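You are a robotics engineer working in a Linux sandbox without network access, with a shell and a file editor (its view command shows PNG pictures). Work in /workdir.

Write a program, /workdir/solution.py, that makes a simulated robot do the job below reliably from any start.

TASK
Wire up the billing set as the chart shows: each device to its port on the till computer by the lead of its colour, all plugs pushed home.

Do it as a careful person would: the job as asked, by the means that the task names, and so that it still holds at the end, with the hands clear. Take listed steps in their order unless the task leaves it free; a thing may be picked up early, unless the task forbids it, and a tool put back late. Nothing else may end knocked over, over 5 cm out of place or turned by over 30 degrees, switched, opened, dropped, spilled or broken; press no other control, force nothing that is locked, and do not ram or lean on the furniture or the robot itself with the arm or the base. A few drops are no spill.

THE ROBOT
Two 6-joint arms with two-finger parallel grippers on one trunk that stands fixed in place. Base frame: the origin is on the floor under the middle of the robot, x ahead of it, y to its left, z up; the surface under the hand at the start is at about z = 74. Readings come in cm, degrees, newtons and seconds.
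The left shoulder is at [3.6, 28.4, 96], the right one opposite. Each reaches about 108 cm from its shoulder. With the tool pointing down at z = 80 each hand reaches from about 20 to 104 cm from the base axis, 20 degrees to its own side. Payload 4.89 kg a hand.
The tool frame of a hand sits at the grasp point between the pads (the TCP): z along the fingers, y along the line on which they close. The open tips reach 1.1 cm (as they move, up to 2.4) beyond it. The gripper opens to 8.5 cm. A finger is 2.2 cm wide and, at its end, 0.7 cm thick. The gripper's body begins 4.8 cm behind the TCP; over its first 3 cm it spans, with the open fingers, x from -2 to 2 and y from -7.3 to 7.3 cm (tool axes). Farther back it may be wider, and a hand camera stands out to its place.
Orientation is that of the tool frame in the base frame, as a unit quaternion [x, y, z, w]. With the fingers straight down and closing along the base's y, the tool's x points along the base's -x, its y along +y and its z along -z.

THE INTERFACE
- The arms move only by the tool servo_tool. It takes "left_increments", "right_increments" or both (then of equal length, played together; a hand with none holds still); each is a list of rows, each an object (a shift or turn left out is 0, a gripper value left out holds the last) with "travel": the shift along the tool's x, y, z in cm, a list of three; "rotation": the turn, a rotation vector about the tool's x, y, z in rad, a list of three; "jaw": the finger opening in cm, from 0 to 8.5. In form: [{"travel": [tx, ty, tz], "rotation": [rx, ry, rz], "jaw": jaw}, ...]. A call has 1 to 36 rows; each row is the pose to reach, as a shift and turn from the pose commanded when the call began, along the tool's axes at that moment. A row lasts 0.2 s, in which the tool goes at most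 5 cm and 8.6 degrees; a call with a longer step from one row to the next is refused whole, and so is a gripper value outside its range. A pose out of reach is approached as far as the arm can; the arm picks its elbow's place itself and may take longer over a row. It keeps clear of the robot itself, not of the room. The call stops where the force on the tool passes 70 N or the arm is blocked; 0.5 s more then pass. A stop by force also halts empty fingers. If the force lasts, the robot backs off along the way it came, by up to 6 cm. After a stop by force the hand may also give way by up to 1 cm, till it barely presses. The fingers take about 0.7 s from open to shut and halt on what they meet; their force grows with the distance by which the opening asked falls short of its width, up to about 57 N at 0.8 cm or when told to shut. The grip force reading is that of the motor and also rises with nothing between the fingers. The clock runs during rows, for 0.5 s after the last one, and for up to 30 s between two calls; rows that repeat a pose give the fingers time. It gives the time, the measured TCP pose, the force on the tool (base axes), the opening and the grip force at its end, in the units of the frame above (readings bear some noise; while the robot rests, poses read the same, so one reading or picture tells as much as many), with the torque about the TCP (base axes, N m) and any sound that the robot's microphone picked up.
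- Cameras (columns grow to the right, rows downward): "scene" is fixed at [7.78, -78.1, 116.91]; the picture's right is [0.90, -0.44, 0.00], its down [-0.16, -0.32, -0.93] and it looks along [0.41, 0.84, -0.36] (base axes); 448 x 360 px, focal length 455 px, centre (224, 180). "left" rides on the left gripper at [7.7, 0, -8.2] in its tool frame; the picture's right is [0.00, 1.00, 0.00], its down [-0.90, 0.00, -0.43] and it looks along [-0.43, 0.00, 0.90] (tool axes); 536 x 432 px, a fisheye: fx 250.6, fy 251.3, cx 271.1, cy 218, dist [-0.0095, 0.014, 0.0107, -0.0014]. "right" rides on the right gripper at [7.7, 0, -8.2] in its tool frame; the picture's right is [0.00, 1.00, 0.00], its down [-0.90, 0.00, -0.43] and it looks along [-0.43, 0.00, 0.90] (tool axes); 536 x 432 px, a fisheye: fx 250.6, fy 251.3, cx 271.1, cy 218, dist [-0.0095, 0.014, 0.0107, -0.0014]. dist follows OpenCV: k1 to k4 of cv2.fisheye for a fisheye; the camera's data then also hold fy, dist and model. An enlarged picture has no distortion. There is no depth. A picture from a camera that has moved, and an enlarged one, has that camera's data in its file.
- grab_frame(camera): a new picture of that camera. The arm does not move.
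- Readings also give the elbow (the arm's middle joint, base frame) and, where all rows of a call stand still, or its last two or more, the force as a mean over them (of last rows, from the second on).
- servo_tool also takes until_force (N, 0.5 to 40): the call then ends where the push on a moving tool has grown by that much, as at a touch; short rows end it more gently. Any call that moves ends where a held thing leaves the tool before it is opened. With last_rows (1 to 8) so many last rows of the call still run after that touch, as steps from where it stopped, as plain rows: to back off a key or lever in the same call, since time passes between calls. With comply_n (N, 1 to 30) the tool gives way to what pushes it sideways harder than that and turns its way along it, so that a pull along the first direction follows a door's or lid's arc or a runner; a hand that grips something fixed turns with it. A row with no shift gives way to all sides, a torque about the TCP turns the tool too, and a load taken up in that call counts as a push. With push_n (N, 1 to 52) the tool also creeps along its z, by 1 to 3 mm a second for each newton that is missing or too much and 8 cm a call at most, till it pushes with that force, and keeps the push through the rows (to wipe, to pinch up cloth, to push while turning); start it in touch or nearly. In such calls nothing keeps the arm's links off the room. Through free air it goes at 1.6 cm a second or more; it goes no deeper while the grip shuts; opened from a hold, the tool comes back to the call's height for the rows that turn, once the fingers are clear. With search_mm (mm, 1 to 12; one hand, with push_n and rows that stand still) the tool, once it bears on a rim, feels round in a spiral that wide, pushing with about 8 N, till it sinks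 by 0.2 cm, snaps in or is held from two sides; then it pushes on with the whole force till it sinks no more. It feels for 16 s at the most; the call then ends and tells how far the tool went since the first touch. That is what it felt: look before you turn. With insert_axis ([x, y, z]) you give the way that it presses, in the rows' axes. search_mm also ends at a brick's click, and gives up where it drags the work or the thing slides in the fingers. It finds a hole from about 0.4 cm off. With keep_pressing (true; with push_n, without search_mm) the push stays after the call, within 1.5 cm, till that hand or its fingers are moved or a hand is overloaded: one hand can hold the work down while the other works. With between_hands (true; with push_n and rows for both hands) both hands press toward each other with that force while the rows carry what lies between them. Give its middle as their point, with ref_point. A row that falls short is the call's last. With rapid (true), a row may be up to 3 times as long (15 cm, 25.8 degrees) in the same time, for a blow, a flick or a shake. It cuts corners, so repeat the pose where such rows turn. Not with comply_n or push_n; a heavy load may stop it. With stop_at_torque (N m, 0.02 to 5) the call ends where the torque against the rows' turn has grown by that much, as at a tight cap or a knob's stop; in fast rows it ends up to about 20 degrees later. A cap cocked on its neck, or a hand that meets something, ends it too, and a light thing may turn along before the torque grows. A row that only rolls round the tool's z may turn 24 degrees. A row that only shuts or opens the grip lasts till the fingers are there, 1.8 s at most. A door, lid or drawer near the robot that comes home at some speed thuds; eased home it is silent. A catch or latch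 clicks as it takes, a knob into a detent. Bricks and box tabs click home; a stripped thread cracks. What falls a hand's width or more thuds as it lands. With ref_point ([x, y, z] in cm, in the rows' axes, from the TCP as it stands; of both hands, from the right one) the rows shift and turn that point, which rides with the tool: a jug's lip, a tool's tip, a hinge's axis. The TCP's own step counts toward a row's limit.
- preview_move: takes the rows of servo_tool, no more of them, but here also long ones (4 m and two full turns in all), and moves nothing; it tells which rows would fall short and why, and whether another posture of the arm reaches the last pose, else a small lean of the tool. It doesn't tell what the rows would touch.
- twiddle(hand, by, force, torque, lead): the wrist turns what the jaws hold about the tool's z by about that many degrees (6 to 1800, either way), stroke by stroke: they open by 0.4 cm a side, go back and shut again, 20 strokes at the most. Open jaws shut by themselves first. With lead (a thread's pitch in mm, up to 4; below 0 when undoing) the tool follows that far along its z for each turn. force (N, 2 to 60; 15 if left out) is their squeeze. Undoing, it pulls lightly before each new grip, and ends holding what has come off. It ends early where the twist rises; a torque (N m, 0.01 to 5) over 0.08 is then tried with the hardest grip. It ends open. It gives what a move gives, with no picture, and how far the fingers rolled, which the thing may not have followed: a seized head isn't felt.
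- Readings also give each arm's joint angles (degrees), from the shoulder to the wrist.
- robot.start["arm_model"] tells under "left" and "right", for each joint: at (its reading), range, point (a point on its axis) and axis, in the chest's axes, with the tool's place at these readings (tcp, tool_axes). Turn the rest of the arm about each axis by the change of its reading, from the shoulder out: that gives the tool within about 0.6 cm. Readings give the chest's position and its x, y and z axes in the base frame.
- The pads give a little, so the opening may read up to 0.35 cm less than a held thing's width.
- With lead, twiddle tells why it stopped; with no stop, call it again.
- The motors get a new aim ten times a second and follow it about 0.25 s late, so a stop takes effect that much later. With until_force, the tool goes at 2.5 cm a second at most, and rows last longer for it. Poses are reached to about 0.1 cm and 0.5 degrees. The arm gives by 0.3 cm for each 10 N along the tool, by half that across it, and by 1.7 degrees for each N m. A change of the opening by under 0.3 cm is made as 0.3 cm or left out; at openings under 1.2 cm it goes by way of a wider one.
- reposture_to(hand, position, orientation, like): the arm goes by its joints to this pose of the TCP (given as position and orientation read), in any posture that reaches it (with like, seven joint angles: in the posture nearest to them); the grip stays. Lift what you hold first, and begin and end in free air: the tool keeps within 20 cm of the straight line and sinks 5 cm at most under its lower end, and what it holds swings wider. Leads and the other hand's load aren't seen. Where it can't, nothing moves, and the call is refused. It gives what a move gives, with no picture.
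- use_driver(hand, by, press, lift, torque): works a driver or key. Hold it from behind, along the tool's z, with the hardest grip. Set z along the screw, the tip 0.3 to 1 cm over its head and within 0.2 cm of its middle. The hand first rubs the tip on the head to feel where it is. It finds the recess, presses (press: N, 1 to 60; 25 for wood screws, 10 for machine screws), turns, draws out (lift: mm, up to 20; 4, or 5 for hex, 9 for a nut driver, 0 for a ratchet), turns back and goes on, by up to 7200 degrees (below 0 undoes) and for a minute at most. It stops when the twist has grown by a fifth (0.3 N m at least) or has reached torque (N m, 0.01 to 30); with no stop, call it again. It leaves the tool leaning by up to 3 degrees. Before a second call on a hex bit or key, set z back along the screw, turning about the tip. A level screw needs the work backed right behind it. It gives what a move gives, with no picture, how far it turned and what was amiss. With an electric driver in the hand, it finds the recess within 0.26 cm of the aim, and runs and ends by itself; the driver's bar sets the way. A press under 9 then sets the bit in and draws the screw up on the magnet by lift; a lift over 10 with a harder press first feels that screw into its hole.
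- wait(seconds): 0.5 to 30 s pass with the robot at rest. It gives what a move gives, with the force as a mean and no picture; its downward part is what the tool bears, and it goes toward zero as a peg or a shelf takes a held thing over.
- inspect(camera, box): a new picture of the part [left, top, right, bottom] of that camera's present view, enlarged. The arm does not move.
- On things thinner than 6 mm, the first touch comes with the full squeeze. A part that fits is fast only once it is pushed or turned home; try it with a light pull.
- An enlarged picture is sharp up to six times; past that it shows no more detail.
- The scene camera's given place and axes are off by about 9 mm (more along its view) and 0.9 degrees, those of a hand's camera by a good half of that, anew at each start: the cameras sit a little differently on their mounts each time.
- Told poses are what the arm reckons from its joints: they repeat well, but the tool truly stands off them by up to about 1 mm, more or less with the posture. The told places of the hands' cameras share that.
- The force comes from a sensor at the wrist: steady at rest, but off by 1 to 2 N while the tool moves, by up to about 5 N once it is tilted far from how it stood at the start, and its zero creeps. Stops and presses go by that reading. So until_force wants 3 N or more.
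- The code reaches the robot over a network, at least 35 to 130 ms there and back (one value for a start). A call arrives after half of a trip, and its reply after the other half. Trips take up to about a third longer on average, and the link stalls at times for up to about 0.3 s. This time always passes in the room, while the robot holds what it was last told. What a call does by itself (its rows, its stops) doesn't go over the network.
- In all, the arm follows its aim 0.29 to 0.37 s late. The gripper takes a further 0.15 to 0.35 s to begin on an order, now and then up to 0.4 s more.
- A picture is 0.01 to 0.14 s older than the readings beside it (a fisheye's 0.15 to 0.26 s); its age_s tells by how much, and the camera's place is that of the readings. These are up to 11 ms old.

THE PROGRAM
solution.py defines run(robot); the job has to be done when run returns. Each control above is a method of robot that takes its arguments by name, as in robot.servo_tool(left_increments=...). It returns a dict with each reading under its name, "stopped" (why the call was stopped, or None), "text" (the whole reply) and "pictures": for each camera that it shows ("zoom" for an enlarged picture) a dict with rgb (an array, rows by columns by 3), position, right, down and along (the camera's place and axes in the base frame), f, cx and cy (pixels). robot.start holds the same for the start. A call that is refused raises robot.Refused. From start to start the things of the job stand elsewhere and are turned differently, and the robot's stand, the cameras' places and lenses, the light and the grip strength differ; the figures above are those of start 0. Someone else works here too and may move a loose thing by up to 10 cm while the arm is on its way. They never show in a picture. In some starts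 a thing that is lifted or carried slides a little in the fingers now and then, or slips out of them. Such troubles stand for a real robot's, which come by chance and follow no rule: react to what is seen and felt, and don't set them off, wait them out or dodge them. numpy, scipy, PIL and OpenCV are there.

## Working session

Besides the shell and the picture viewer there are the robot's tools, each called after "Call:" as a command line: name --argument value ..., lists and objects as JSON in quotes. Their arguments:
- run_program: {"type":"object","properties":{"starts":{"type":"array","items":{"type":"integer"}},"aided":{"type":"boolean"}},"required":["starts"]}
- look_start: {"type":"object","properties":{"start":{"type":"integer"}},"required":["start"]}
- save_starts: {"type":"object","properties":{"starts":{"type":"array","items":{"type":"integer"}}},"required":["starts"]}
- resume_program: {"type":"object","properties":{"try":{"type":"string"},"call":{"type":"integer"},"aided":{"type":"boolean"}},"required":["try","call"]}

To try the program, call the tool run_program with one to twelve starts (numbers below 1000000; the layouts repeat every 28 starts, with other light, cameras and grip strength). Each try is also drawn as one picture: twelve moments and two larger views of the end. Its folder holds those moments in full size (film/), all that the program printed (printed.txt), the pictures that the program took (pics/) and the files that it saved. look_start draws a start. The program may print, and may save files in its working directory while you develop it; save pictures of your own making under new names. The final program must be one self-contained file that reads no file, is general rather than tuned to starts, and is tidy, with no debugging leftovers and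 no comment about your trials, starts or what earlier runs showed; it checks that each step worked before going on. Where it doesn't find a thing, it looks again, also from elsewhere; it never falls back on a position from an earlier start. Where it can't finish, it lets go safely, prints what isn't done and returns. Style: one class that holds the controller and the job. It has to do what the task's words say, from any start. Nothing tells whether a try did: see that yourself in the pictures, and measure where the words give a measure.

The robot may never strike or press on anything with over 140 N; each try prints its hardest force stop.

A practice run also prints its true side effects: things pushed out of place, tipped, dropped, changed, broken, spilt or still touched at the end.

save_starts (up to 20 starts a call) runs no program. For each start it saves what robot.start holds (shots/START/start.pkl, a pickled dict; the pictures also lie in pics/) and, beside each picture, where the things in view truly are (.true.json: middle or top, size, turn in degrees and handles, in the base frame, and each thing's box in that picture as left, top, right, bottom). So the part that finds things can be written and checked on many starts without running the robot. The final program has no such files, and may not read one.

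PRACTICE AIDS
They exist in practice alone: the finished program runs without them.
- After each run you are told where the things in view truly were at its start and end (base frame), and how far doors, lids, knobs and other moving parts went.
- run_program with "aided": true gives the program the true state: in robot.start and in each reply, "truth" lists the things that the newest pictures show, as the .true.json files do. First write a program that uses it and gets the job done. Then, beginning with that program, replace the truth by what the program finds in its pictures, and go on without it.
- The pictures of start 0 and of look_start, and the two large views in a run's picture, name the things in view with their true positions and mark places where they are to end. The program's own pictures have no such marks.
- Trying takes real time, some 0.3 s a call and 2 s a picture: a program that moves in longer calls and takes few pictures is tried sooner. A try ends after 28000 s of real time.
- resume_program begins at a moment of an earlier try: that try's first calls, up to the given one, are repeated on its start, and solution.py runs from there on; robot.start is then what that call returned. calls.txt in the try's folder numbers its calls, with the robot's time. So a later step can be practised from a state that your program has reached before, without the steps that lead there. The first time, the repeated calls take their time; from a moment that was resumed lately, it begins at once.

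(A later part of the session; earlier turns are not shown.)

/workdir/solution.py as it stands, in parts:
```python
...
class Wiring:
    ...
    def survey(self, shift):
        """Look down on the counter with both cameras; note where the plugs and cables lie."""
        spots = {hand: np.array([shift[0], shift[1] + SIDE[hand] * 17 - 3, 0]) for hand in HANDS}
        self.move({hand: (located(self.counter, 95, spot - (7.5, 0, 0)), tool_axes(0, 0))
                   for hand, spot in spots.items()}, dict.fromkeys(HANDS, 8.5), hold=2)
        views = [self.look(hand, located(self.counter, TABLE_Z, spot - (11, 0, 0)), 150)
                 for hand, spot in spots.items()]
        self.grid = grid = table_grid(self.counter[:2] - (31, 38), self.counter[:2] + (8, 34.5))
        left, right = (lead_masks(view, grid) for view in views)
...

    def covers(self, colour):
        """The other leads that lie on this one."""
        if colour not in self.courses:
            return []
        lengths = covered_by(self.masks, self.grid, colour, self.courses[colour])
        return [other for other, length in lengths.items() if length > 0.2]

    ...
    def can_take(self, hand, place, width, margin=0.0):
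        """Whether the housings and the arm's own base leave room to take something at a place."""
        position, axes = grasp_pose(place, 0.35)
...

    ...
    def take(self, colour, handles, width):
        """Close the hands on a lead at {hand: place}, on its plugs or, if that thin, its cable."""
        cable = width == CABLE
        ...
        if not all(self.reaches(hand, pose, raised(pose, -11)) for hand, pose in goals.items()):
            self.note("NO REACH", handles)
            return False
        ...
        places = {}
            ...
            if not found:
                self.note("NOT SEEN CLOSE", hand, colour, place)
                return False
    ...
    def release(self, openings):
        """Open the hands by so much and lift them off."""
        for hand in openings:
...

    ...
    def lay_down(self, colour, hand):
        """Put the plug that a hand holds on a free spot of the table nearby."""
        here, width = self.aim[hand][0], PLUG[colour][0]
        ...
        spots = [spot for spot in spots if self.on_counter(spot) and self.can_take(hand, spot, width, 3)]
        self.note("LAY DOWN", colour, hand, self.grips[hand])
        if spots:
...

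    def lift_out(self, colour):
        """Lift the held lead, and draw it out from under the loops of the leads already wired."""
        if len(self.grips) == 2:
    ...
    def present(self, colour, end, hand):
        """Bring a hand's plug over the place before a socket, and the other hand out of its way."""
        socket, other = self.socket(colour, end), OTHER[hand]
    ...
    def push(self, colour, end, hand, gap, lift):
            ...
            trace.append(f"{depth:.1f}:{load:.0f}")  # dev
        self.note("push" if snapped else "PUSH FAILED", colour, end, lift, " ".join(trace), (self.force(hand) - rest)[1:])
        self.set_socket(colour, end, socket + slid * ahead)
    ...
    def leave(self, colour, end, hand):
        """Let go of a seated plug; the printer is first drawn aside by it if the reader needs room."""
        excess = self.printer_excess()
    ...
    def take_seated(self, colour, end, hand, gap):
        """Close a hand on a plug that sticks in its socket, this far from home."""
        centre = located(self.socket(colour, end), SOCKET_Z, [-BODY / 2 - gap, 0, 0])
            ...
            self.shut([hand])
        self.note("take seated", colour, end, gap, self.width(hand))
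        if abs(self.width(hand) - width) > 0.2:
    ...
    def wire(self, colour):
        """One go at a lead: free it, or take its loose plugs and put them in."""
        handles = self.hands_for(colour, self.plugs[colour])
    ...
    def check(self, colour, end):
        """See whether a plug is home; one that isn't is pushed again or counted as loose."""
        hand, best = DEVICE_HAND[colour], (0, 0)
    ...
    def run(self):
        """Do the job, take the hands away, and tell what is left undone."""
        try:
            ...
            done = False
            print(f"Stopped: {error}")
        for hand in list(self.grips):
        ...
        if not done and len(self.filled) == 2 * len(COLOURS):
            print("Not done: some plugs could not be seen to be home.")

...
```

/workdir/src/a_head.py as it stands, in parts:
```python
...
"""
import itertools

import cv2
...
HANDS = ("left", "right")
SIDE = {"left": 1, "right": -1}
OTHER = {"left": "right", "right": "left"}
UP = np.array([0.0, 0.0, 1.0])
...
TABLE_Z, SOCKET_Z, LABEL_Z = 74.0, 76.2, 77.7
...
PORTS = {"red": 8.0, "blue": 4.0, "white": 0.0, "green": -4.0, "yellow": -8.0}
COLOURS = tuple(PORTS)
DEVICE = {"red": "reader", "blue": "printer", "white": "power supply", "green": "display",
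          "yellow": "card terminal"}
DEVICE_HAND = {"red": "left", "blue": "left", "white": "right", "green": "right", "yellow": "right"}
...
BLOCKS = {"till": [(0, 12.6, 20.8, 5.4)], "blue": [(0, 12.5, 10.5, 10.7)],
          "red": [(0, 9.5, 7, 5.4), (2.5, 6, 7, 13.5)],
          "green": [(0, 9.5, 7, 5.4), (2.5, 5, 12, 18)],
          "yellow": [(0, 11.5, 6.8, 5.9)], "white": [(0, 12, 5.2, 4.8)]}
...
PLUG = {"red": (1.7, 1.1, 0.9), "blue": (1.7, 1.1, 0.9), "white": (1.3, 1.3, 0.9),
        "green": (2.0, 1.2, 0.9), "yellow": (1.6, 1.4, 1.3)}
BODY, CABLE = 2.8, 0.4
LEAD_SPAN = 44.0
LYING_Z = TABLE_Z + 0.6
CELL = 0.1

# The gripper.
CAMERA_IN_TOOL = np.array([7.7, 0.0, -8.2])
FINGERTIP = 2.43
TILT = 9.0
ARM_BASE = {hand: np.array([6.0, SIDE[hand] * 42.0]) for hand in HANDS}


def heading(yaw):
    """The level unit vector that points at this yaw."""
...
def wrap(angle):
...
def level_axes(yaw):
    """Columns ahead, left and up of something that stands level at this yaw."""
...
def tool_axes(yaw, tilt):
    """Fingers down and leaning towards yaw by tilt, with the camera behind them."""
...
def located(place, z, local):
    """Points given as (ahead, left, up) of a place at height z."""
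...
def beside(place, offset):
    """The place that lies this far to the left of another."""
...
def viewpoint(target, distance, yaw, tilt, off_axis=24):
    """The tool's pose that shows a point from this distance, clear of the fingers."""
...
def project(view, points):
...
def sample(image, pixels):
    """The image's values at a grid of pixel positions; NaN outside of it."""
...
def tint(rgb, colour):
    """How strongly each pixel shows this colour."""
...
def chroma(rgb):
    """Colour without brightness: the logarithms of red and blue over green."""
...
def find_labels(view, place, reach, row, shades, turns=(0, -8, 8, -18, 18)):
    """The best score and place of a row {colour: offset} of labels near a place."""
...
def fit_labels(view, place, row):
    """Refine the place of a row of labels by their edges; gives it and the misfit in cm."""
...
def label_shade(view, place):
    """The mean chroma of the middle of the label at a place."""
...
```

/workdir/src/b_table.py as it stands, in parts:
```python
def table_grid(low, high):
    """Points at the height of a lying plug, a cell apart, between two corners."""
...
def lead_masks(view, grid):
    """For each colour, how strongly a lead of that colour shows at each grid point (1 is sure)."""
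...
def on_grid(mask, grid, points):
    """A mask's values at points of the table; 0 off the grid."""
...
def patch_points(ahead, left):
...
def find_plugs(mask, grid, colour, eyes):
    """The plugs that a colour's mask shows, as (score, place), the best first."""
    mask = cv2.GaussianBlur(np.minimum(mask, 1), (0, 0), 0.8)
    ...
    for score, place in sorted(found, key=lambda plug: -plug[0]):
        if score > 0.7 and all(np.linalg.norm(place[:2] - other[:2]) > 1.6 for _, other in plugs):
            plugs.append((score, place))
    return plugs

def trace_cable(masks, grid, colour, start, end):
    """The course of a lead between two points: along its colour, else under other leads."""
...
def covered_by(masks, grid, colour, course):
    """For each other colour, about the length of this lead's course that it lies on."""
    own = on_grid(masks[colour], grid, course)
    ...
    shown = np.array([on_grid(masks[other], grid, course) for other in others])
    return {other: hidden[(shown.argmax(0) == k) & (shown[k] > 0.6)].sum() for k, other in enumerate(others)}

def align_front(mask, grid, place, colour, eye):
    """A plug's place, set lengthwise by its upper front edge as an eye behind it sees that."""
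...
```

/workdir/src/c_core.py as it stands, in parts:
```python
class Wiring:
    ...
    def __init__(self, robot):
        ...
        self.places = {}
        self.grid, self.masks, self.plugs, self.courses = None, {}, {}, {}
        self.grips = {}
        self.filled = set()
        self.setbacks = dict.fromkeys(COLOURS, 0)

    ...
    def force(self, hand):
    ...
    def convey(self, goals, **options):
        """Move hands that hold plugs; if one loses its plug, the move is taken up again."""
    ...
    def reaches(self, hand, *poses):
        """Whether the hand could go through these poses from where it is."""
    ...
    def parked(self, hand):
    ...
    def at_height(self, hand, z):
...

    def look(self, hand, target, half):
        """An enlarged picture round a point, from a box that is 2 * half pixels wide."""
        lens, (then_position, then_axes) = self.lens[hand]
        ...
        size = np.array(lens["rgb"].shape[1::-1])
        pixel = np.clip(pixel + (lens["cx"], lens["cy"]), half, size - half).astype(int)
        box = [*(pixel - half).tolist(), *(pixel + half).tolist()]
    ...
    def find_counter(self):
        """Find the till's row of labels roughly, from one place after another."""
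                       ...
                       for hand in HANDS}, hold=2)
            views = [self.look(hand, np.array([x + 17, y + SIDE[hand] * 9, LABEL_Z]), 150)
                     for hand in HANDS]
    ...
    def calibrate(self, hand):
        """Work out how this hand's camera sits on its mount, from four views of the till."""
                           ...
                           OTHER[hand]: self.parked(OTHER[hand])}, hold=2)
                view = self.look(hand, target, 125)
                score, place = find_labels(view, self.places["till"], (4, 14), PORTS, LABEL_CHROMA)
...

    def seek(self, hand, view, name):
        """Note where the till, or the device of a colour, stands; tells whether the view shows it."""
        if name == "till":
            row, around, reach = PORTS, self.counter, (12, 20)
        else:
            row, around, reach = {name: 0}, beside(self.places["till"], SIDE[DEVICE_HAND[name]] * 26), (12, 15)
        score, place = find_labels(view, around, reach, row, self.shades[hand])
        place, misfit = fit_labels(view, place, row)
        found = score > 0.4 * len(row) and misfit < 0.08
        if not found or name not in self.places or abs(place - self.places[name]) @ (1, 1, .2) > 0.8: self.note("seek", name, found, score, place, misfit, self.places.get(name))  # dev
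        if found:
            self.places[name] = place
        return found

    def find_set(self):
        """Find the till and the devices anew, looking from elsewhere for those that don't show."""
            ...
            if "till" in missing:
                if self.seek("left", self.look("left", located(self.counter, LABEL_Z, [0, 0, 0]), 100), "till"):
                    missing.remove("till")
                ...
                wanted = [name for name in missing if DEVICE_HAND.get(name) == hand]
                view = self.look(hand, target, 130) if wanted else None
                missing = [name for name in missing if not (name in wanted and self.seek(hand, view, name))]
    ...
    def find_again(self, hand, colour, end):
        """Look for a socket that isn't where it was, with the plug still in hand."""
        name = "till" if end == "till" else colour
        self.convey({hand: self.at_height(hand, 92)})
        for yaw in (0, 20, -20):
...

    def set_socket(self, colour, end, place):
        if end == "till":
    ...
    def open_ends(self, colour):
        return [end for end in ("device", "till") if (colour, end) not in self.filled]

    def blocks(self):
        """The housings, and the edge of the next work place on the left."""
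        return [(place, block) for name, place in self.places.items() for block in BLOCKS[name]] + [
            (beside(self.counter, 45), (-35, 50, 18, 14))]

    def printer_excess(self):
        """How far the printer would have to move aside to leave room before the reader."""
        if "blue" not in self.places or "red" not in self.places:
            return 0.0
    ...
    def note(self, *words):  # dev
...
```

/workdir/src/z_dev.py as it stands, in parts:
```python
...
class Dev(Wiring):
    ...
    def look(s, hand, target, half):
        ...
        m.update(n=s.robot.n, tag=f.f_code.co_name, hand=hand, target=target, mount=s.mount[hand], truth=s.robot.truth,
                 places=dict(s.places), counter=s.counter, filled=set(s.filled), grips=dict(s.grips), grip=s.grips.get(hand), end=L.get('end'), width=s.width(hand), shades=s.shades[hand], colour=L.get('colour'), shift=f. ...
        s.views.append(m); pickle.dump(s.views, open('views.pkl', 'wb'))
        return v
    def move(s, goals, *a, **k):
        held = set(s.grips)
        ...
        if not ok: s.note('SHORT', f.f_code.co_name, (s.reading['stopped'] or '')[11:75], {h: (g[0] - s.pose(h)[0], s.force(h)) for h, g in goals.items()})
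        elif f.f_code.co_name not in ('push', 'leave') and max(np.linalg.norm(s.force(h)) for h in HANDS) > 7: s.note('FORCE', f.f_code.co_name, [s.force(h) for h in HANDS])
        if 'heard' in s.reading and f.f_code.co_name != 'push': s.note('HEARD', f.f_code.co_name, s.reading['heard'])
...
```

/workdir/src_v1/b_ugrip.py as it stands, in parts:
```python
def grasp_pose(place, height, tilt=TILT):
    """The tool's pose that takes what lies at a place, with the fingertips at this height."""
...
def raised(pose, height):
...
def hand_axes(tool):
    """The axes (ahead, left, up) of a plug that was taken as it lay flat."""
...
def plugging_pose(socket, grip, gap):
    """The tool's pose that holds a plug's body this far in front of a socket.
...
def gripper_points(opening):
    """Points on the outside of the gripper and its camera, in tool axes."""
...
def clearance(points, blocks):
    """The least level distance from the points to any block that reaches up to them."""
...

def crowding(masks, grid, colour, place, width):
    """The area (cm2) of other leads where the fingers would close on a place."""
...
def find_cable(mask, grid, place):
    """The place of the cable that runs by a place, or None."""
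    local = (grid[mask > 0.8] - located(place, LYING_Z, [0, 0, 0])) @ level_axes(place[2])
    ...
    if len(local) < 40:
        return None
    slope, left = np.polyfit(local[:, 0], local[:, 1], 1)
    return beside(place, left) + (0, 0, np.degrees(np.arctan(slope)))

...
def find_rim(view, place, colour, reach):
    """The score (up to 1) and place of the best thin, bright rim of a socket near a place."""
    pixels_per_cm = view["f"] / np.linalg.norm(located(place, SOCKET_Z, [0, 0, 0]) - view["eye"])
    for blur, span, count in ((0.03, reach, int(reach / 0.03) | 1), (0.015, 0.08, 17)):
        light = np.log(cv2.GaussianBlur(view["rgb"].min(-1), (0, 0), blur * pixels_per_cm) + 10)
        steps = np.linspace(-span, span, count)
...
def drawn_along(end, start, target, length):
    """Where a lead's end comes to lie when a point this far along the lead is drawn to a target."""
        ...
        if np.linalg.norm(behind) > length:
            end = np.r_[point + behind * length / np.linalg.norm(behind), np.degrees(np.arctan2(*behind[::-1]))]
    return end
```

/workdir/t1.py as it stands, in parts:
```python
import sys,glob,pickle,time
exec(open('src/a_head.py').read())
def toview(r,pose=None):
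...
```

```bash
cd /workdir && cp -r src src_v2 && python3 - <<'E'
import re
def sub(path,old,new,count=1):
    s=open(path).read(); assert s.count(old)>=1,(path,old); open(path,'w').write(s.replace(old,new) if count==0 else s.replace(old,new,count))
def cut(path,name,new,indent=''):
    s=open(path).read()
    m=re.search(rf'^{indent}def {name}\(.*?(?=^\n*{indent}(def |class |# -----)|\Z)',s,re.S|re.M); assert m,name
    open(path,'w').write(s[:m.start()]+new+s[m.end():])
sub('src/a_head.py','COLOURS = tuple(PORTS)\n','COLOURS = tuple(PORTS)\nENDS = ("device", "till")\n')
sub('src/a_head.py','CELL = 0.1\n','CELL = 0.1\n\n# What hinders a grasp or snarls a lead is rated; at this rating the lead is moved first.\nTOO_AWKWARD = 8.0\n')
cut('src/b_table.py','trace_cable','''def trace_cable(masks, grid, colour, start, end=None):
    """The course of a lead between two points: along its colour, else under other leads.

    Without an end, the lead is followed as far as it shows.
    """
    any_lead = np.minimum(np.max(list(masks.values()), axis=0), 1)
    own = np.minimum(masks[colour], 2)[::2, ::2]
    cost = 1 / (0.02 + own + 0.15 * any_lead[::2, ::2])
    points = grid[::2, ::2].reshape(-1, 3)
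    index = np.arange(cost.size).reshape(cost.shape)
    pairs = [(index[1:], index[:-1], 1), (index[:, 1:], index[:, :-1], 1),
             (index[1:, 1:], index[:-1, :-1], 1.41), (index[1:, :-1], index[:-1, 1:], 1.41)]
    a, b, length = (np.concatenate(part) for part in
                    zip(*[(a.ravel(), b.ravel(), np.full(a.size, length)) for a, b, length in pairs]))
    graph = coo_matrix((length * (cost.flat[a] + cost.flat[b]), (a, b)), shape=(cost.size,) * 2)

    def nearest(point):
        return np.linalg.norm(points[:, :2] - point[:2], axis=1).argmin()

    effort, before = dijkstra(graph, directed=False, indices=nearest(start), return_predecessors=True)
    course = [(effort * (effort < 700) * (own.ravel() > 1)).argmax() if end is None else nearest(end)]
    while before[course[-1]] >= 0:
        course.append(before[course[-1]])
    return points[course[::-1]]


def bearing(vector):
    return np.degrees(np.arctan2(vector[1], vector[0]))


def guess_plug(masks, grid, colour, start):
    """The likely place of a plug that doesn't show: at the far end of its cable; else None."""
    course = trace_cable(masks, grid, colour, start)
    if len(course) < 40 or on_grid(masks[colour], grid, course).mean() < 0.6:
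        return None
    return np.array([*course[-7, :2], bearing(course[-7] - course[-25])])
''')
cut('src/b_ugrip.py','crowding','''def plug_block(colour, height=0.0):
    """A plug with its tip and the sleeve behind it, as a block about the plug's place."""
    width, thickness, tip = PLUG[colour]
    return -BODY / 2 - 0.8, BODY + 0.8 + tip, width, height + thickness


def finger_points(place, width):
    """Points of the table that the fingers cover as they close on something this wide."""
    across = np.outer((-1, 1), width / 2 + np.array([0.2, 0.9, 1.55])).ravel()
    return located(place, LYING_Z, patch_points((-1.4, -0.2, 1.0), across))


def area_under(mask, grid, place, ahead, half_width):
    """The area (cm2) that a mask covers in a box about a place."""
    local = np.stack(np.meshgrid(np.arange(*ahead, CELL), np.arange(-half_width, half_width, CELL), 0.0), -1)
    return on_grid(mask, grid, located(place, 0, local[:, :, 0])).sum() * CELL ** 2


def crowding(others, grid, place, width):
    """The area of other leads where the fingers would close on a place."""
    return area_under(others, grid, place, (-1.4, 1.0), width / 2 + 1.3)


def other_leads(masks, colour):
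    """Where a lead of any other colour shows."""
    return np.float32(np.max([mask for other, mask in masks.items() if other != colour], axis=0) > 0.8)


def loop_between(sockets):
    """About the course that a lead takes between two sockets."""
    middle, half = np.mean(sockets, axis=0), abs(sockets[0][1] - sockets[1][1]) / 2
    depth = 2 + 0.87 * np.sqrt(max(LEAD_SPAN ** 2 / 4 - half ** 2, 0))
    angles = np.linspace(0, np.pi, 30)
    across = np.sign(np.cos(angles)) * abs(np.cos(angles)) ** (2 / 3)
    return middle[:2] + np.stack([-depth * abs(np.sin(angles)) ** (2 / 3), (half + 1) * across], axis=-1)


def depth_in(loop, point):
    """How far inside a loop a point lies; below 0 outside of it."""
    return cv2.pointPolygonTest(loop[:, :2].astype(np.float32), point[:2].tolist(), True)
''')
sub('src/b_ugrip.py',"np.degrees(np.arctan2(*behind[::-1]))]","bearing(behind)]")
s=open('src/b_vhold.py').read()
open('src/b_vhold.py','w').write('''

def plug_shade(rgb, colour):
    """How strongly each pixel shows a plug's colour, with shadows partly evened out."""
    return np.maximum(tint(rgb, colour), 0) / np.sqrt(rgb.max(-1) + 10)


def softened(view, point, blur):
    """The view's picture, blurred by so many cm at a point."""
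    return cv2.GaussianBlur(view["rgb"], (0, 0), blur * view["f"] / np.linalg.norm(point - view["eye"]))


def held_points(view, grips, local):
    """Where points (m, 3) of a held plug are, for each of the grips (n, 4)."""
    position, tool = view["tool"]
    pitched = Rotation.from_euler("y", -grips[:, 3:], degrees=True).as_matrix()
    return position + (local @ pitched.transpose(0, 2, 1) + grips[:, None, :3]) @ hand_axes(tool).T


def edge_strips(colour):
    """Rows of points on either side of a plug's upper front, lower rear and upper rear edges."""
    a, w, t = BODY / 2, PLUG[colour][0] / 2, PLUG[colour][1] / 2
    middle = np.linspace(-0.7, 0.7, 6) * w
    corners = np.outer((-1, 1), np.linspace(0.45, w - 0.1, 3)).ravel()
    rows = [(a - 0.08, middle, t - 0.08), (a - 0.03, middle, t - 0.03),
            (0.08 - a, corners, 0.08 - t), (0.03 - a, corners, 0.03 - t),
            (0.15 - a, middle, t), (-a, middle, t - 0.15)]
    return np.array([(ahead, left, up) for ahead, lefts, up in rows for left in lefts])


def fit_grip(view, grip, colour):
    """See how high and how steeply a plug sits in the fingers, beginning with how it sat before."""
    rgb = softened(view, view["tool"][0], 0.022)
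    image = np.dstack([plug_shade(rgb, colour), np.log(rgb + 10).mean(-1), 4 * chroma(rgb)])
    steps = np.array(list(itertools.product([0], [0], np.arange(-1.0, 0.8, 0.025), np.arange(-24, 25, 1.5))))
    values = sample(image, project(view, held_points(view, grip + steps, edge_strips(colour))))
    sides = values.reshape(len(steps), 3, 2, -1, 4).mean(3)
    change = np.nan_to_num(sides[:, :, 0] - sides[:, :, 1])
    front = np.maximum(change[:, 0, 0], 0)
    rear = np.log1p(np.linalg.norm(change[:, 1:, 1:], axis=-1) / 0.2) @ (1, 0.5)
    scores = 3 * front / (front.max() + 1e-6) + rear - abs(steps) @ (0, 0, 0.5, 0.04)
    return grip + steps[scores.argmax()]


def plug_outline(colour, grow):
    """Points by the front, side and rear edges of a plug that is seen from behind and above."""
    w, t = PLUG[colour][0] / 2 - 0.015, PLUG[colour][1] / 2 - 0.12
    a, corner = BODY / 2 - 0.12, 0.065 + grow / np.sqrt(2)
    left = np.array([(a + corner, w / 2 - 0.075, t + corner), (-a, w + grow, 0.025),
                     (-a - corner, w / 2 + 0.16, -t - corner)])
    return np.concatenate([left, left * (1, -1, 1)])


def plug_gap(view, socket, colour):
    """The score (up to 1) of the best plug in a socket, and how far its body stands off the face."""
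    steps = np.array(list(itertools.product(np.arange(-0.2, PLUG[colour][2] + 0.2, 0.05),
                                            np.linspace(-0.2, 0.2, 5), np.linspace(-0.08, 0.08, 5),
                                            np.linspace(-0.08, 0.08, 5))))
    gap, left, rise, skew = steps.T[:, :, None]

    def shown(local):
        back = BODY / 2 - local[:, 0]
        points = np.stack([-gap - back, local[:, 1] + left + skew * back, local[:, 2] + rise * back], axis=-1)
        return sample(image, project(view, located(socket, SOCKET_Z, points)))

    image = plug_shade(softened(view, located(socket, SOCKET_Z, [-BODY / 2, 0, 0]), 0.03), colour)
    level = np.percentile(np.nan_to_num(shown(np.zeros((1, 3)))), 70)
    image = np.minimum(image / max(level, 2), 1) ** 2
    scores = np.nan_to_num(shown(plug_outline(colour, -0.07)) - shown(plug_outline(colour, 0.07))).mean(1)
    scores -= abs(steps) @ (0, 0.1, 0.6, 0.3)
    return scores.max(), steps[scores.argmax(), 0]
''')
c='src/c_core.py'
sub(c,'''        self.grid, self.masks, self.plugs, self.courses = None, {}, {}, {}
        self.grips = {}
        self.filled = set()
''','''        self.grid, self.others, self.plugs, self.courses, self.covers = None, {}, {}, {}, {}
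        self.grips = {}
        self.filled = {}
        self.missed = []
''')
sub(c,'''def look(self, hand, target, half):
        """An enlarged picture round a point, from a box that is 2 * half pixels wide."""''','''def look(self, hand, target, angle):
        """An enlarged picture that reaches this angle to each side of a point."""''')
sub(c,'''        pixel = np.clip(pixel''','''        half = min(int(lens["f"] * np.radians(angle)), size.min() // 2)
        pixel = np.clip(pixel''')
sub(c,'LABEL_Z]), 150)','LABEL_Z]), 35)'); sub(c,'target, 125)','target, 29)'); sub(c,'[0, 0, 0]), 100)','[0, 0, 0]), 23)'); sub(c,'target, 130)','target, 30)',0)
cut(c,'seek','''    def seek(self, hand, view, name):
        """Note where the till, or the device of a colour, stands; tells whether the view shows it."""
        if name == "till":
            row, around, reach = PORTS, self.counter, (12, 20)
        else:
            row, around, reach = {name: 0}, beside(self.counter, SIDE[DEVICE_HAND[name]] * 26), (12, 15)
        score, place = find_labels(view, around, reach, row, self.shades[hand])
        place, misfit = fit_labels(view, place, row)
        found = score > 0.4 * len(row) and misfit < (0.16 if name == "till" else 0.08)
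        if not found or name not in self.places or abs(place - self.places[name]) @ (1, 1, .2) > 0.9: self.note("seek", name, found, score, place, misfit, self.places.get(name))  # dev
        if found and (name != "till" or (abs(place - self.places[name]) > (0.8, 0.6, 3)).any()):
            self.places[name] = place
        return found
''','    ')
sub(c,'self.convey({hand: self.at_height(hand, 92)})','self.convey({hand: self.at_height(hand, 88)}, until_force=10)')
sub(c,'''[end for end in ("device", "till") if''','[end for end in ENDS if')
cut(c,'blocks','''    def blocks(self):
        """The housings, the plugs in them, and the edge of the next work place on the left."""
        return ([(place, block) for name, place in self.places.items() for block in BLOCKS[name]]
                + [(self.seat_of(*key), plug_block(key[0], 1.6)) for key in self.filled]
                + [(beside(self.counter, 45), (-35, 50, 18, 14))])
''','    ')
sub(c,'''    def set_socket(''','''    def seat_of(self, colour, end, gap=0.0):
        """The place of a plug that sticks in its socket, this far from home."""
        socket = self.socket(colour, end)
        return socket - (BODY / 2 + gap) * heading(socket[2])

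    def set_socket(''')
sub(c,'''        if "blue" not in self.places or "red" not in self.places:''','''        if "blue" not in self.places or "red" not in self.places or ("red", "device") in self.filled:''')
E
cat > src/d_job.py <<'E'

    # ----- the leads on the table -----

    def survey(self, shift):
        """Look down on the counter with both cameras; note where the plugs and cables lie."""
        spots = {hand: np.array([shift[0], shift[1] + SIDE[hand] * 17 - 3, 0]) for hand in HANDS}
        self.move({hand: (located(self.counter, 95, spot - (7.5, 0, 0)), tool_axes(0, 0))
                   for hand, spot in spots.items()}, dict.fromkeys(HANDS, 8.5), hold=2)
        self.read_table([self.look(hand, located(self.counter, TABLE_Z, spot - (11, 0, 0)), 35)
                         for hand, spot in spots.items()])

    def read_table(self, views):
        """Work out from a left and a right view where each lead lies, and which others lie on it."""
        self.grid = grid = table_grid(self.counter[:2] - (31, 38), self.counter[:2] + (8, 34.5))
        eyes = [view["eye"] for view in views]
        left, right = (lead_masks(view, grid) for view in views)
        on_left = grid[..., 1] > np.mean(eyes, axis=0)[1]
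        masks = {colour: np.where(on_left, left[colour], right[colour]) for colour in COLOURS}
        self.others = {colour: other_leads(masks, colour) for colour in COLOURS}
        self.plugs, self.courses, self.covers = {}, {}, {}
        for colour in COLOURS:
            seated = [self.seat_of(colour, end) for end in ENDS if (colour, end) in self.filled]
            plugs = [place for place in find_plugs(masks[colour], grid, colour, eyes)
                     if clearance(located(place, LYING_Z, [[0, 0, 0]]), self.blocks()) > 0][:2 - len(seated)]
            while len(plugs + seated) < 2:
                bulk = cv2.blur(masks[colour], (15, 15))
                start = (plugs + seated + [grid.reshape(-1, 3)[bulk.argmax()]])[0]
                guess = guess_plug(masks, grid, colour, start)
                self.note("guess", colour, guess)
                if guess is None:
                    break
                plugs.append(guess)
            self.plugs[colour], self.covers[colour] = sorted(plugs, key=lambda place: -place[1]), []
            if len(plugs + seated) == 2:
                self.courses[colour] = trace_cable(masks, grid, colour, *self.plugs[colour], *seated)
                self.covers[colour] = covered_by(masks, grid, colour, self.courses[colour])

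    def loop(self, colour):
        """The course of a lead between its sockets, as it lies or as it is going to."""
        if colour in self.courses and not self.open_ends(colour):
            return self.courses[colour]
        return loop_between([self.socket(colour, end) for end in ENDS])

    def loops_over(self, colour):
        """The wired leads that lie on this one."""
        return [other for other in self.covers[colour] if not self.open_ends(other)]

    def on_counter(self, place):
        return -27 < place[0] - self.counter[0] < 0 and -31 < place[1] - self.counter[1] < 31

    # ----- planning -----

    def can_take(self, hand, place, width, margin=0.0):
        """Whether the housings and the arm's own base leave room to take something at a place."""
        position, axes = grasp_pose(place, 0.35)
        wrist = (position - 27 * axes[:, 2])[:2] - ARM_BASE[hand]
        return (28.5 + 2 * margin < np.linalg.norm(wrist) < 85
                and abs(wrap(place[2]) - bearing(wrist)) < 160 and abs(wrap(place[2])) < 175
                and clearance(position + gripper_points(width + GAPE) @ axes.T, self.blocks()) > 0.4 + margin)

    def snag(self, colour, place, width):
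        """How much the other leads hinder a grasp at a place, and whether one has failed there."""
        plugs = [(plug, plug_block(other)) for other, places in self.plugs.items() for plug in places
                 if other != colour or np.linalg.norm((plug - place)[:2]) > 1.5]
        crowd = crowding(self.others[colour], self.grid, place, width)
        overlaid = area_under(self.others[colour], self.grid, place, (-1.0, 1.0), width / 2 - 0.15) > 0.25
        missed = any(np.linalg.norm((place - other)[:2]) < 1.5 for other in self.missed)
        barred = clearance(finger_points(place, width), plugs) < 0.05 or (width == CABLE and crowd > 0.1)
        return TOO_AWKWARD * (2 * barred + overlaid + missed) + min(crowd, 1.5)

    def snarl(self, colour, plugs, loops):
        """How badly a lead with these loose plugs would be caught, once wired, on the loops over it.

        It can be drawn out from under them, unless a plug lies within one.
        """
        if len(plugs) == 2 and not any(depth_in(self.loop(other), plug) > 0 for other in loops for plug in plugs):
            return 0.0
        sockets = [self.socket(colour, end)[1] for end in ENDS]
        ends = [plug[1] for plug in plugs] + [self.socket(colour, end)[1] for end in ENDS if (colour, end) in self.filled]
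        strands = [self.socket(other, end)[1] for other in loops for end in ENDS]
        detour = 2 * (np.ptp(sockets + [y for y in strands if min(ends) - 2 < y < max(ends) + 2]) - np.ptp(sockets))
        return bool(loops) + detour / 10 + TOO_AWKWARD * (np.ptp(sockets) + detour > LEAD_SPAN - 2)

    def grasps(self, colour, plugs, margin=0.0):
        """How awkward it is to wire a lead with these loose plugs, and which hand takes which."""
        width = PLUG[colour][0]
        if len(plugs) == 2 and abs(plugs[0][1] - plugs[1][1]) > 28:
            choices = [dict(zip(HANDS, sorted(plugs, key=lambda plug: -plug[1])))]
        else:
            choices = [{hand: plug} for hand in HANDS for plug in plugs]

        def cost(choice):
            return sum(self.snag(colour, plug, width) + 3 * TOO_AWKWARD * (not self.can_take(hand, plug, width, margin))
                       + (len(choice) == 1) * self.single_handed(colour, hand, plug) for hand, plug in choice.items())

        best = min(choices, key=cost)
        return cost(best) + self.snarl(colour, plugs, self.loops_over(colour)), best

    def single_handed(self, colour, hand, plug):
        """The drawback of wiring just one plug with this hand: it should suit the plug's and the socket's side."""
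        return (len(self.open_ends(colour)) - SIDE[hand] * plug[1] / 30
                + 2 * (self.end_for(colour, hand) == "device" and hand != DEVICE_HAND[colour]))

    def end_for(self, colour, hand):
        """The end of a lead that this hand is to plug in."""
        return self.open_ends(colour)[0 if hand == DEVICE_HAND[colour] else -1]

    def order_cost(self, order):
        """How awkward it is to wire the leads in this order, as each one's loop falls on the later ones."""
        cost = 0.0
        for k, colour in enumerate(order):
            plugs, course = self.plugs[colour], self.courses.get(colour, [])
            loops = [other for other in order[:k] if any(depth_in(self.loop(other), point) > 0 for point in course[::20])]
            cost += (self.snarl(colour, plugs, self.loops_over(colour) + loops)
                     + 2 * sum(abs(depth_in(self.loop(other), plug)) < 2 for other in order[:k] for plug in plugs)
                     + 3 * len(set(self.covers[colour]) & set(order[k:]))
                     + k * (0.03 * (plugs[0][0] + plugs[-1][0]) + 2 * (len(self.open_ends(colour)) == 1)))
        return cost

    def next_lead(self):
        """The lead to begin with in the best order; the reader's has to wait for the printer to move."""
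        ready = [colour for colour in COLOURS if self.plugs[colour] and colour in self.places]
        waiting = self.printer_excess() > 0.8
        first = {colour: min(self.grasps(colour, self.plugs[colour])[0], TOO_AWKWARD) / 2 + self.setbacks[colour]
                 for colour in ready if not (waiting and colour == "red")}
        orders = [order for order in itertools.permutations(ready) if order and order[0] in first
                  and not (waiting and "red" in order and "blue" in order[order.index("red"):])]
        best = min(orders, key=lambda order: first[order[0]] + self.order_cost(order), default=[None])
        self.note("order", "".join(str(c)[0] for c in best), best[0] and self.order_cost(best), {c[0]: v for c, v in first.items()}, {c[0]: "".join(o[0] for o in v) for c, v in self.covers.items() if v})  # dev
        return best[0]

    def tug_plans(self, colour):
        """Ways to draw a lead to where its plugs are free, the best first.

        Each is its cost, the hand, the place and width of what that takes, and the place to draw it to.
        """
        course, plugs = self.courses[colour], self.plugs[colour]
        arc = np.r_[0, np.cumsum(np.linalg.norm(np.diff(course, axis=0), axis=1))]
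        arc *= min(1, (LEAD_SPAN + 1) / max(arc[-1], 1))
        holds = [(plug, PLUG[colour][0], length) for plug, length in zip(plugs, (0, arc[-1]))]
        for k in np.searchsorted(arc, np.arange(6, arc[-1] - 7, 2.5)):
            yaw = bearing(course[k - 6] - course[k + 6])
            holds += [(np.array([*course[k, :2], wrap(yaw + turn)]), CABLE, arc[k]) for turn in (0, 180)]
        plans = []
        for (place, width, length), hand in itertools.product(holds, HANDS):
            effort = (self.snag(colour, place, width) + 2 * (width == CABLE) + abs(place[2]) / 60
                      + max(-SIDE[hand] * place[1], 0) / 5)
            if effort >= TOO_AWKWARD or not self.can_take(hand, place, width):
                continue
            best = min(plans, key=lambda plan: plan[0], default=[np.inf])[0] + 2
            for distance, way in itertools.product((4, 7, 10, 14, 19, 25), range(0, 360, 20)):
                target, cost = place + distance * heading(way), effort + distance / 5
                if cost > best or not self.on_counter(target):
                    continue
                parts = list(zip([*plugs, course[-1]], (length, arc[-1] - length)))
                ends = [drawn_along(end, place, target, part) for end, part in parts]
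                cost += sum(part - np.linalg.norm((end - target)[:2]) for end, (_, part) in zip(ends, parts)) / 6
                taut = len(plugs) == 1 and (ends.pop() != course[-1]).any()
                if cost > best or taut or not all(map(self.on_counter, ends)) or not self.can_take(hand, target, width, 0.5):
                    continue
                cost += self.grasps(colour, ends, 1.2)[0] + sum(self.snag(colour, end, PLUG[colour][0] + 1) for end in ends) / 3
                if cost < best:
                    best = cost
                    plans.append((cost, hand, place, width, target))
        return sorted(plans, key=lambda plan: plan[0])

    # ----- taking and leaving -----

    def take(self, colour, holds, width):
        """Close the hands on a lead at {hand: place}, on its plugs or, if that thin, its cable."""
        cable = width == CABLE
        tilt = 2.0 if cable else TILT
        goals = {hand: raised(grasp_pose(place, 0, tilt), 11) for hand, place in holds.items()}
        failed = [hand for hand, pose in goals.items() if not self.reaches(hand, pose, raised(pose, -11))]
        if failed: self.note("NO REACH", failed, holds)  # dev
        idle = {hand: self.parked(hand) for hand in HANDS if hand not in holds}
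        if failed or not self.move({**goals, **idle}, dict.fromkeys(holds, width + GAPE), hold=2):
            self.missed += [holds[hand] for hand in failed or holds]
            return False
        places = {}
        for hand, place in holds.items():
            places[hand], crowd = self.look_closely(hand, colour, place, width)
            if places[hand] is None:
                self.note("NOT SEEN CLOSE", hand, colour, place)
                self.missed.append(place)
                return False
            goals[hand] = grasp_pose(places[hand], 0.08 if cable else 0.6 if crowd > 0.1 else 0.33, tilt)
        self.move({hand: raised(pose, 2) for hand, pose in goals.items()}, hold=0)
        if not self.move(goals, step=0.5, until_force=10):
            failed = [max(goals, key=lambda hand: self.force(hand)[2])]
        if all(self.pose(hand)[0][2] < pose[0][2] + 0.25 for hand, pose in goals.items()):
            self.shut(goals)
            failed = [hand for hand in goals if abs(self.width(hand) - width) > (0.25 if cable else 0.14)]
        if failed or max(self.pose(hand)[0][2] for hand in goals) > 76.9: self.note("grasp", colour, failed, {hand: (self.width(hand), self.pose(hand)[0][2]) for hand in goals})  # dev
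        if failed:
            self.missed += [places[hand] for hand in failed]
            self.release(dict.fromkeys(goals, width + GAPE))
        elif not cable:
            for hand, place in places.items():
                self.note_grip(hand, place, TABLE_Z + PLUG[colour][1] / 2)
        return not failed

    def look_closely(self, hand, colour, place, width):
        """The exact place of the plug or cable under a hand, or None, and how crowded it is there."""
        view = self.look(hand, located(place, LYING_Z, [0, 0, 0]), 19)
        grid = table_grid(place[:2] - 6, place[:2] + 6)
        masks = lead_masks(view, grid)
        found = (find_cable(masks[colour], grid, place) if width == CABLE else
                 [align_front(masks[colour], grid, seen, colour, view["eye"])
                  for seen in find_plugs(masks[colour], grid, colour, [view["eye"]])])
        for seen in found:
            if (np.linalg.norm((seen - place)[:2]) < 1.8 and abs(wrap(seen[2] - place[2])) < 25
                    and self.can_take(hand, seen, width, -0.3)):
                return seen, crowding(other_leads(masks, colour), grid, seen, width)
        return None, 0.0

    def shut(self, hands):
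        self.move({hand: self.aim[hand] for hand in hands}, dict.fromkeys(hands, 0.0), hold=3, touching=True)

    def note_grip(self, hand, place, z):
        """Remember where in the hand a plug sits that lay level at a place and height."""
        position, axes = self.pose(hand)
        self.grips[hand] = np.r_[(located(place, z, [0, 0, 0]) - position) @ hand_axes(axes) * (1, 0, 1), 0]

    def release(self, openings):
        """Open the hands by so much and lift them off."""
        for hand in openings:
            self.grips.pop(hand, None)
        self.move({hand: self.aim[hand] for hand in openings}, openings, hold=2, touching=True)
        self.move({hand: raised(self.aim[hand], 2) for hand in openings}, step=1, hold=0)
        self.convey({hand: (self.at_height(hand, 90)[0] - hand_axes(self.aim[hand][1])[:, 0], self.aim[hand][1])
                     for hand in openings})

    def tug(self, colour):
        """Draw a lead across the table to where its plugs can be taken; tells whether that was tried."""
        for cost, hand, place, width, target in self.tug_plans(colour) if colour in self.courses else []:
            if self.reaches(hand, grasp_pose(place, 0), grasp_pose(target, 0)):
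                break
        else:
            return False
        self.note("tug", colour, cost, hand, place, width, target)
        if self.take(colour, {hand: place}, width):
            position, axes = self.aim[hand]
            self.move({hand: (position + 1.8 * UP, axes)}, step=1, hold=0)
            self.move({hand: (position + np.r_[(target - place)[:2], 1.8], axes)}, step=0.5, hold=0, until_force=4)
            self.move({hand: self.at_height(hand, position[2] + 0.2)}, step=0.5, until_force=6)
            self.release({hand: width + GAPE})
        return True

    def lay_down(self, colour, hand):
        """Put the plug that a hand holds on a free spot of the table nearby."""
        here, width = self.aim[hand][0], PLUG[colour][0]
        spots = [np.array([here[0] + x, here[1] + y, 0.0]) for x in range(-12, 1) for y in range(-8, 9)]
        spots = [spot for spot in spots if self.on_counter(spot) and self.can_take(hand, spot, width, 3)]
        self.note("LAY DOWN", colour, hand, self.grips[hand])
        if spots:
            spot = min(spots, key=lambda spot: np.linalg.norm((spot - here)[:2]) + 4 * self.snag(colour, spot, width + 1))
            self.convey({hand: raised(grasp_pose(spot, 0), 4)}, until_force=8)
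        self.move({hand: self.at_height(hand, TABLE_Z + FINGERTIP + 0.4)}, step=0.5, until_force=4)
        self.release({hand: width + GAPE})

    def lift_out(self, colour):
        """Lift the held lead, and draw it out from under the loops of the leads already wired."""
        loops = self.loops_over(colour)
        self.note("lift", colour, self.covers[colour], self.snarl(colour, self.plugs[colour], loops))
        self.convey({hand: raised(self.aim[hand], 3.5) for hand in self.grips})
        if len(self.grips) == 2 and loops and not self.snarl(colour, self.plugs[colour], loops):
            clear = min([self.loop(other)[:, 0].min() - 5 for other in loops] + [self.counter[0] - 20])
            clear = max(clear, 26, self.counter[0] - 27)
            x = {hand: min(self.aim[hand][0][0], clear) for hand in HANDS}
            half = np.sqrt((LEAD_SPAN - 1.6) ** 2 - (x["left"] - x["right"]) ** 2) / 2
            across = bearing((x["left"] - x["right"], 2 * half))
            middle = np.clip(np.mean([self.aim[hand][0][1] for hand in HANDS]),
                             0.9 * (26 - x["right"]), 0.9 * (x["left"] - 26))
            self.convey({hand: (np.array([x[hand], middle + SIDE[hand] * half, self.aim[hand][0][2]]),
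                                tool_axes(across + 90 * (SIDE[hand] - 1), TILT)) for hand in HANDS},
                        until_force=5)
        if self.grips:
            front = min(place[0] for place in self.places.values()) - 8
            self.convey({hand: (np.array([min(self.aim[hand][0][0], front), self.aim[hand][0][1], CARRYING_Z]),
                                self.aim[hand][1]) for hand in self.grips})

    # ----- plugging -----

    def present(self, colour, end, hand):
        """Bring a hand's plug over the place before a socket, and the other hand out of its way."""
        socket, other = self.socket(colour, end), OTHER[hand]
        aside = self.parked(other)
        if other in self.grips:
            apart = max(27, np.ptp([self.socket(colour, either)[1] for either in ENDS]))
            aside = np.array([self.counter[0] - 10, socket[1] + SIDE[other] * apart, CARRYING_Z]), tool_axes(0, TILT)
        self.convey({hand: raised(plugging_pose(socket, self.grips[hand], 7), 6.5), other: aside})

    def sight(self, colour, end, hand, gap, reach):
        """Hold the plug's tip this far before its socket and see where both are; tells whether it did."""
        socket, gap = self.socket(colour, end), gap + PLUG[colour][2]
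        pose = plugging_pose(socket, self.grips[hand], gap)
        if not self.move({hand: pose}, step=0.5, hold=2, until_force=12) or hand not in self.grips:
            return False
        view = self.look(hand, located(socket, SOCKET_Z, [-gap / 2 - 1.4, 0, 0]), 18)
        score, place = find_rim(view, socket, colour, reach)
        shade = label_shade(view, place)
        label = min(COLOURS, key=lambda other: np.linalg.norm(shade - self.shades[hand][other]))
        _, _, rise, pitch = slide = fit_grip(view, self.grips[hand], colour) - self.grips[hand]
        slid = abs(rise + (BODY / 2 + PLUG[colour][2]) * np.radians(pitch)) > 0.17 or abs(pitch) > 4
        if score < 0.6 or label != colour or slid: self.note("rim", colour, end, score, label, (place - socket)[:2], slide[2:])  # dev
        if score < 0.3 or label != colour:
            return False
        self.set_socket(colour, end, place)
        self.grips[hand] = self.grips[hand] + slide * slid
        return True

    def push(self, colour, end, hand, gap):
        """Push the plug in from this gap till it snaps home; if it bears on the rim, feel for the hole.

        A light device slides back to the rail behind it first; after a long way it is drawn out again.
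        """
        socket = self.socket(colour, end)
        ahead = heading(socket[2])
        home, axes = plugging_pose(socket, self.grips[hand], 0)
        if not self.move({hand: (home - gap * ahead, axes)}, step=1, hold=2):
            return False
        home = home + self.aim[hand][0] - self.pose(hand)[0]
        rest, load, snapped, moved, slid = self.force(hand), 0.0, False, True, 0.0
        trace = []  # dev
        while moved and load < 28 and gap > -12 and not snapped and hand in self.grips:
            gap -= 0.45 if load < 6 else 0.25
            moved = self.move({hand: (home - gap * ahead, axes)}, step=0.25, touching=True)
            load, snapped = (rest - self.force(hand)) @ ahead, self.heard_snap()
            if load < 12:
                slid = max((self.pose(hand)[0] - home) @ ahead + 0.5, 0)
            trace.append(f"{(self.pose(hand)[0] - home) @ ahead:.1f}:{load:.0f}")  # dev
        self.move({hand: self.pose(hand)}, touching=True)
        if not snapped and hand in self.grips:
            self.move({hand: self.aim[hand]}, touching=True, push_n=48, search_mm=5, insert_axis=(ahead @ axes).tolist())
            snapped = self.heard_snap()
            self.aim[hand] = self.pose(hand)
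            trace.append(f"SEARCH {(self.pose(hand)[0] - home) @ level_axes(socket[2])} {self.reading.get('heard')} {self.reading['stopped']}")  # dev
        self.note("push" if snapped else "PUSH FAILED", colour, end, " ".join(trace))
        self.set_socket(colour, end, socket + slid * ahead)
        if snapped and slid > 3.5:
            self.draw_aside(colour, end, hand, (3 - slid) * ahead)
        return snapped

    def heard_snap(self):
        return "snap" in str(self.reading.get("heard"))

    def draw_aside(self, colour, end, hand, shift):
        """Slide a device over the table by the seated plug that a hand holds."""
        self.move({hand: (self.aim[hand][0] + shift, self.aim[hand][1])}, step=0.25, touching=True)
        self.set_socket(colour, end, self.socket(colour, end) + shift)

    def leave(self, colour, end, hand):
        """Let go of a seated plug; the printer is first drawn aside by it if the reader needs room."""
        excess = self.printer_excess()
        if (colour, end) == ("blue", "device") and self.filled[colour, end] and excess > 0.3:
            self.draw_aside(colour, end, hand, min(excess, 2.5) * heading(self.places[colour][2] + 90))
        self.release({hand: PLUG[colour][0] + 0.8})

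    def seat(self, colour, end, hand, gap):
        """Push a plug home and let go of it. One that neither snaps nor comes free is left to be checked."""
        snapped = self.push(colour, end, hand, gap)
        if not snapped and hand in self.grips and self.sight(colour, end, hand, 1.5, 1.2):
            return False
        self.filled[colour, end] = snapped
        self.leave(colour, end, hand)
        return True

    def plug_in(self, colour, end, hand):
        """Put the plug that a hand holds into a socket; if that fails, the plug is laid down."""
        self.present(colour, end, hand)
        for _ in range(2):
            if hand not in self.grips:
                return
            if self.sight(colour, end, hand, 3.5, 1.5) and self.sight(colour, end, hand, 1.3, 0.5):
                _, _, up, pitch = self.grips[hand]
                if -3.0 < up < -1.3 and -22 < pitch < 16:
                    self.seat(colour, end, hand, PLUG[colour][2] + 0.5)
                break
            if hand not in self.grips or not self.find_again(hand, colour, end) or hand not in self.grips:
                break
            self.present(colour, end, hand)
        if hand in self.grips:
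            self.lay_down(colour, hand)

    def take_seated(self, colour, end, hand, gap):
        """Close a hand on a plug that sticks in its socket, this far from home."""
        place, width = self.seat_of(colour, end, gap), PLUG[colour][0]
        position, axes = grasp_pose(place, SOCKET_Z - TABLE_Z - 0.3)
        self.move({hand: (position + (-3, 0, 12), axes), OTHER[hand]: self.parked(OTHER[hand])}, {hand: width + GAPE})
        if self.move({hand: (position + (-0.4, 0, 2.5), axes)}, step=0.5, until_force=8):
            if self.move({hand: (position, axes)}, step=0.5, until_force=8):
                self.shut([hand])
        self.note("take seated", colour, end, gap, self.width(hand))
        if abs(self.width(hand) - width) > 0.2:
            self.release({hand: width + 0.8})
            return False
        self.note_grip(hand, place, SOCKET_Z)
        return True

    def wire(self, colour):
        """One go at a lead: free it, or take its loose plugs and put them in."""
        awkward, holds = self.grasps(colour, self.plugs[colour])
        if awkward >= TOO_AWKWARD and self.tug(colour):
            return
        if awkward < 2 * TOO_AWKWARD and self.take(colour, holds, PLUG[colour][0]):
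            self.lift_out(colour)
            for hand in (DEVICE_HAND[colour], OTHER[DEVICE_HAND[colour]]):
                if hand in self.grips:
                    self.plug_in(colour, self.end_for(colour, hand), hand)

    def check(self, colour, end):
        """See whether a plug is home; one that isn't is pushed again or counted as loose."""
        hand, best = DEVICE_HAND[colour], (0, 0)
        for yaw in (0, 22, -22):
            socket = self.socket(colour, end)
            target = located(socket, LABEL_Z, [0, 0, 0])
            self.move({hand: viewpoint(target, 21, socket[2] + yaw, 16), OTHER[hand]: self.parked(OTHER[hand])},
                      {hand: 8.5}, hold=2)
            view = self.look(hand, target - (1, 0, 1), 12)
            place = find_labels(view, socket, (1.5, 1.5), {colour: 0}, self.shades[hand], turns=(0,))[1]
            place, misfit = fit_labels(view, place, {colour: 0})
            score, gap = plug_gap(view, np.r_[place[:2], socket[2]], colour)
            self.note("check" if misfit < 0.08 and score > 0.3 and gap < 0.3 else "CHECK", colour, end, place - socket, misfit, score, gap)
            if misfit < 0.08:
                if score > 0.25 and gap < (0.4 if self.filled[colour, end] else 0.1):
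                    self.filled[colour, end] = True
                    return True
                self.set_socket(colour, end, np.r_[place[:2], socket[2]])
                best = max(best, (score, gap))
        if best[0] <= 0.25:
            del self.filled[colour, end]
        elif self.take_seated(colour, end, hand, best[1]) and not self.seat(colour, end, hand, best[1]):
            del self.filled[colour, end]
            self.lay_down(colour, hand)
        return False

    def work(self):
        """Wire one lead after another, till all plugs are seen to be home."""
        self.find_counter()
        for hand in HANDS:
            self.calibrate(hand)
        shifts = itertools.cycle(((3, 6), (-3, -6), (0, 0)))
        shift = (0, 0)
        for _ in range(30):
            self.find_set()
            complete = len(self.filled) == len(COLOURS) * len(ENDS)
            doubtful = sorted((key for key, sure in self.filled.items() if complete or not sure),
                              key=lambda key: -self.socket(*key)[1])
            if all([self.check(*key) for key in doubtful]) and complete:
                return True
            if self.printer_excess() > 0.8 and self.filled.get(("blue", "device")):
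                if self.take_seated("blue", "device", "left", 0):
                    self.leave("blue", "device", "left")
            self.survey(shift)
            colour = self.next_lead()
            if colour:
                self.wire(colour)
            if not colour or self.open_ends(colour):
                shift = next(shifts)
                self.setbacks[colour] += 1
        return False

    def run(self):
        """Do the job, take the hands away, and tell what is left undone."""
        try:
            done = self.work()
        except (RuntimeError, self.robot.Refused) as error:
            done = False
            print(f"Stopped: {error}")
        for hand in list(self.grips):
            self.move({hand: self.at_height(hand, TABLE_Z + FINGERTIP + 0.4)}, step=0.5, until_force=4)
            self.release({hand: 3.0})
        self.move({hand: self.at_height(hand, 102) for hand in HANDS})
        self.move({hand: self.parked(hand) for hand in HANDS})
        for colour, end in itertools.product(COLOURS, ENDS):
            if not self.filled.get((colour, end)):
                print(f"Not done: the {colour} lead is not home in the {DEVICE[colour] if end == 'device' else end}.")
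        if not done and sum(self.filled.values()) == len(COLOURS) * len(ENDS):
            print("Not done: some plugs could not be seen to be home.")
E
python3 - <<'E'
import re
def sub(path,old,new,count=1):
    s=open(path).read(); assert s.count(old)>=1,(path,old); open(path,'w').write(s.replace(old,new) if count==0 else s.replace(old,new,count))
sub('src/a_head.py','TILT = 9.0\n','TILT = 9.0\nGAPE = 1.1\nCARRYING_Z = 85.0\n')
sub('src/a_head.py','import itertools\n','import collections\nimport itertools\n')
sub('src/c_core.py','dict.fromkeys(COLOURS, 0)','collections.Counter()')
sub('src/b_table.py','"""The plugs that a colour\'s mask shows, as (score, place), the best first."""','"""The places of the plugs that a colour\'s mask shows, the best first."""')
sub('src/b_table.py','''other[:2]) > 1.6 for _, other in plugs):
            plugs.append((score, place))''','''other[:2]) > 1.6 for other in plugs):
            plugs.append(place)''')
sub('src/b_table.py','"""For each other colour, about the length of this lead\'s course that it lies on."""','"""The other leads that lie on this one\'s course."""')
sub('src/b_table.py','''    return {other: hidden[(shown.argmax(0) == k) & (shown[k] > 0.6)].sum() for k, other in enumerate(others)}''','''    return [other for k, other in enumerate(others)
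            if hidden[(shown.argmax(0) == k) & (shown[k] > 0.6)].sum() > 0.2]''')
sub('src/b_ugrip.py','"""The place of the cable that runs by a place, or None."""','"""The place of the cable that runs by a place, in a list that is empty if there is none."""')
sub('src/b_ugrip.py','''        return None
    slope, left''','''        return []
    slope, left''')
sub('src/b_ugrip.py','return beside(place, left) + (0, 0, np.degrees(np.arctan(slope)))','return [beside(place, left) + (0, 0, bearing((1, slope)))]')
sub('src/b_ugrip.py','''    pixels_per_cm = view["f"] / np.linalg.norm(located(place, SOCKET_Z, [0, 0, 0]) - view["eye"])
''','')
sub('src/b_ugrip.py','''np.log(cv2.GaussianBlur(view["rgb"].min(-1), (0, 0), blur * pixels_per_cm) + 10)''','''np.log(softened(view, located(place, SOCKET_Z, [0, 0, 0]), blur).min(-1) + 10)''')
sub('src/z_dev.py','filled=set(s.filled)','filled=dict(s.filled), missed=list(s.missed)')
sub('src/z_dev.py','setbacks=dict(s.setbacks)','setbacks=dict(s.setbacks)')
sub('src/z_dev.py',"    def move(s, goals","""    def read_table(s, views):
        super().read_table(views)
        s.note("survey", {c[0]: [np.round(p, 0).astype(int) for p in v] for c, v in s.plugs.items() if v})
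    def move(s, goals""")
sub('src/z_dev.py',"not in ('push', 'leave')","not in ('push', 'draw_aside')")
E
./mk.sh; grep -h HEARD runs/0*/log.txt | head -3; grep -l "heard" runs/0*/printed.txt | head; grep -rh -i "snap" runs/00[4-8]*/printed.txt runs/00[4-8]*/log.txt 2>/dev/null | head -3 | cut -c1-300
```

```text
[523 683s] HEARD release thud
runs/007_start0/printed.txt
   >> heard: snap
   >> heard: snap
```

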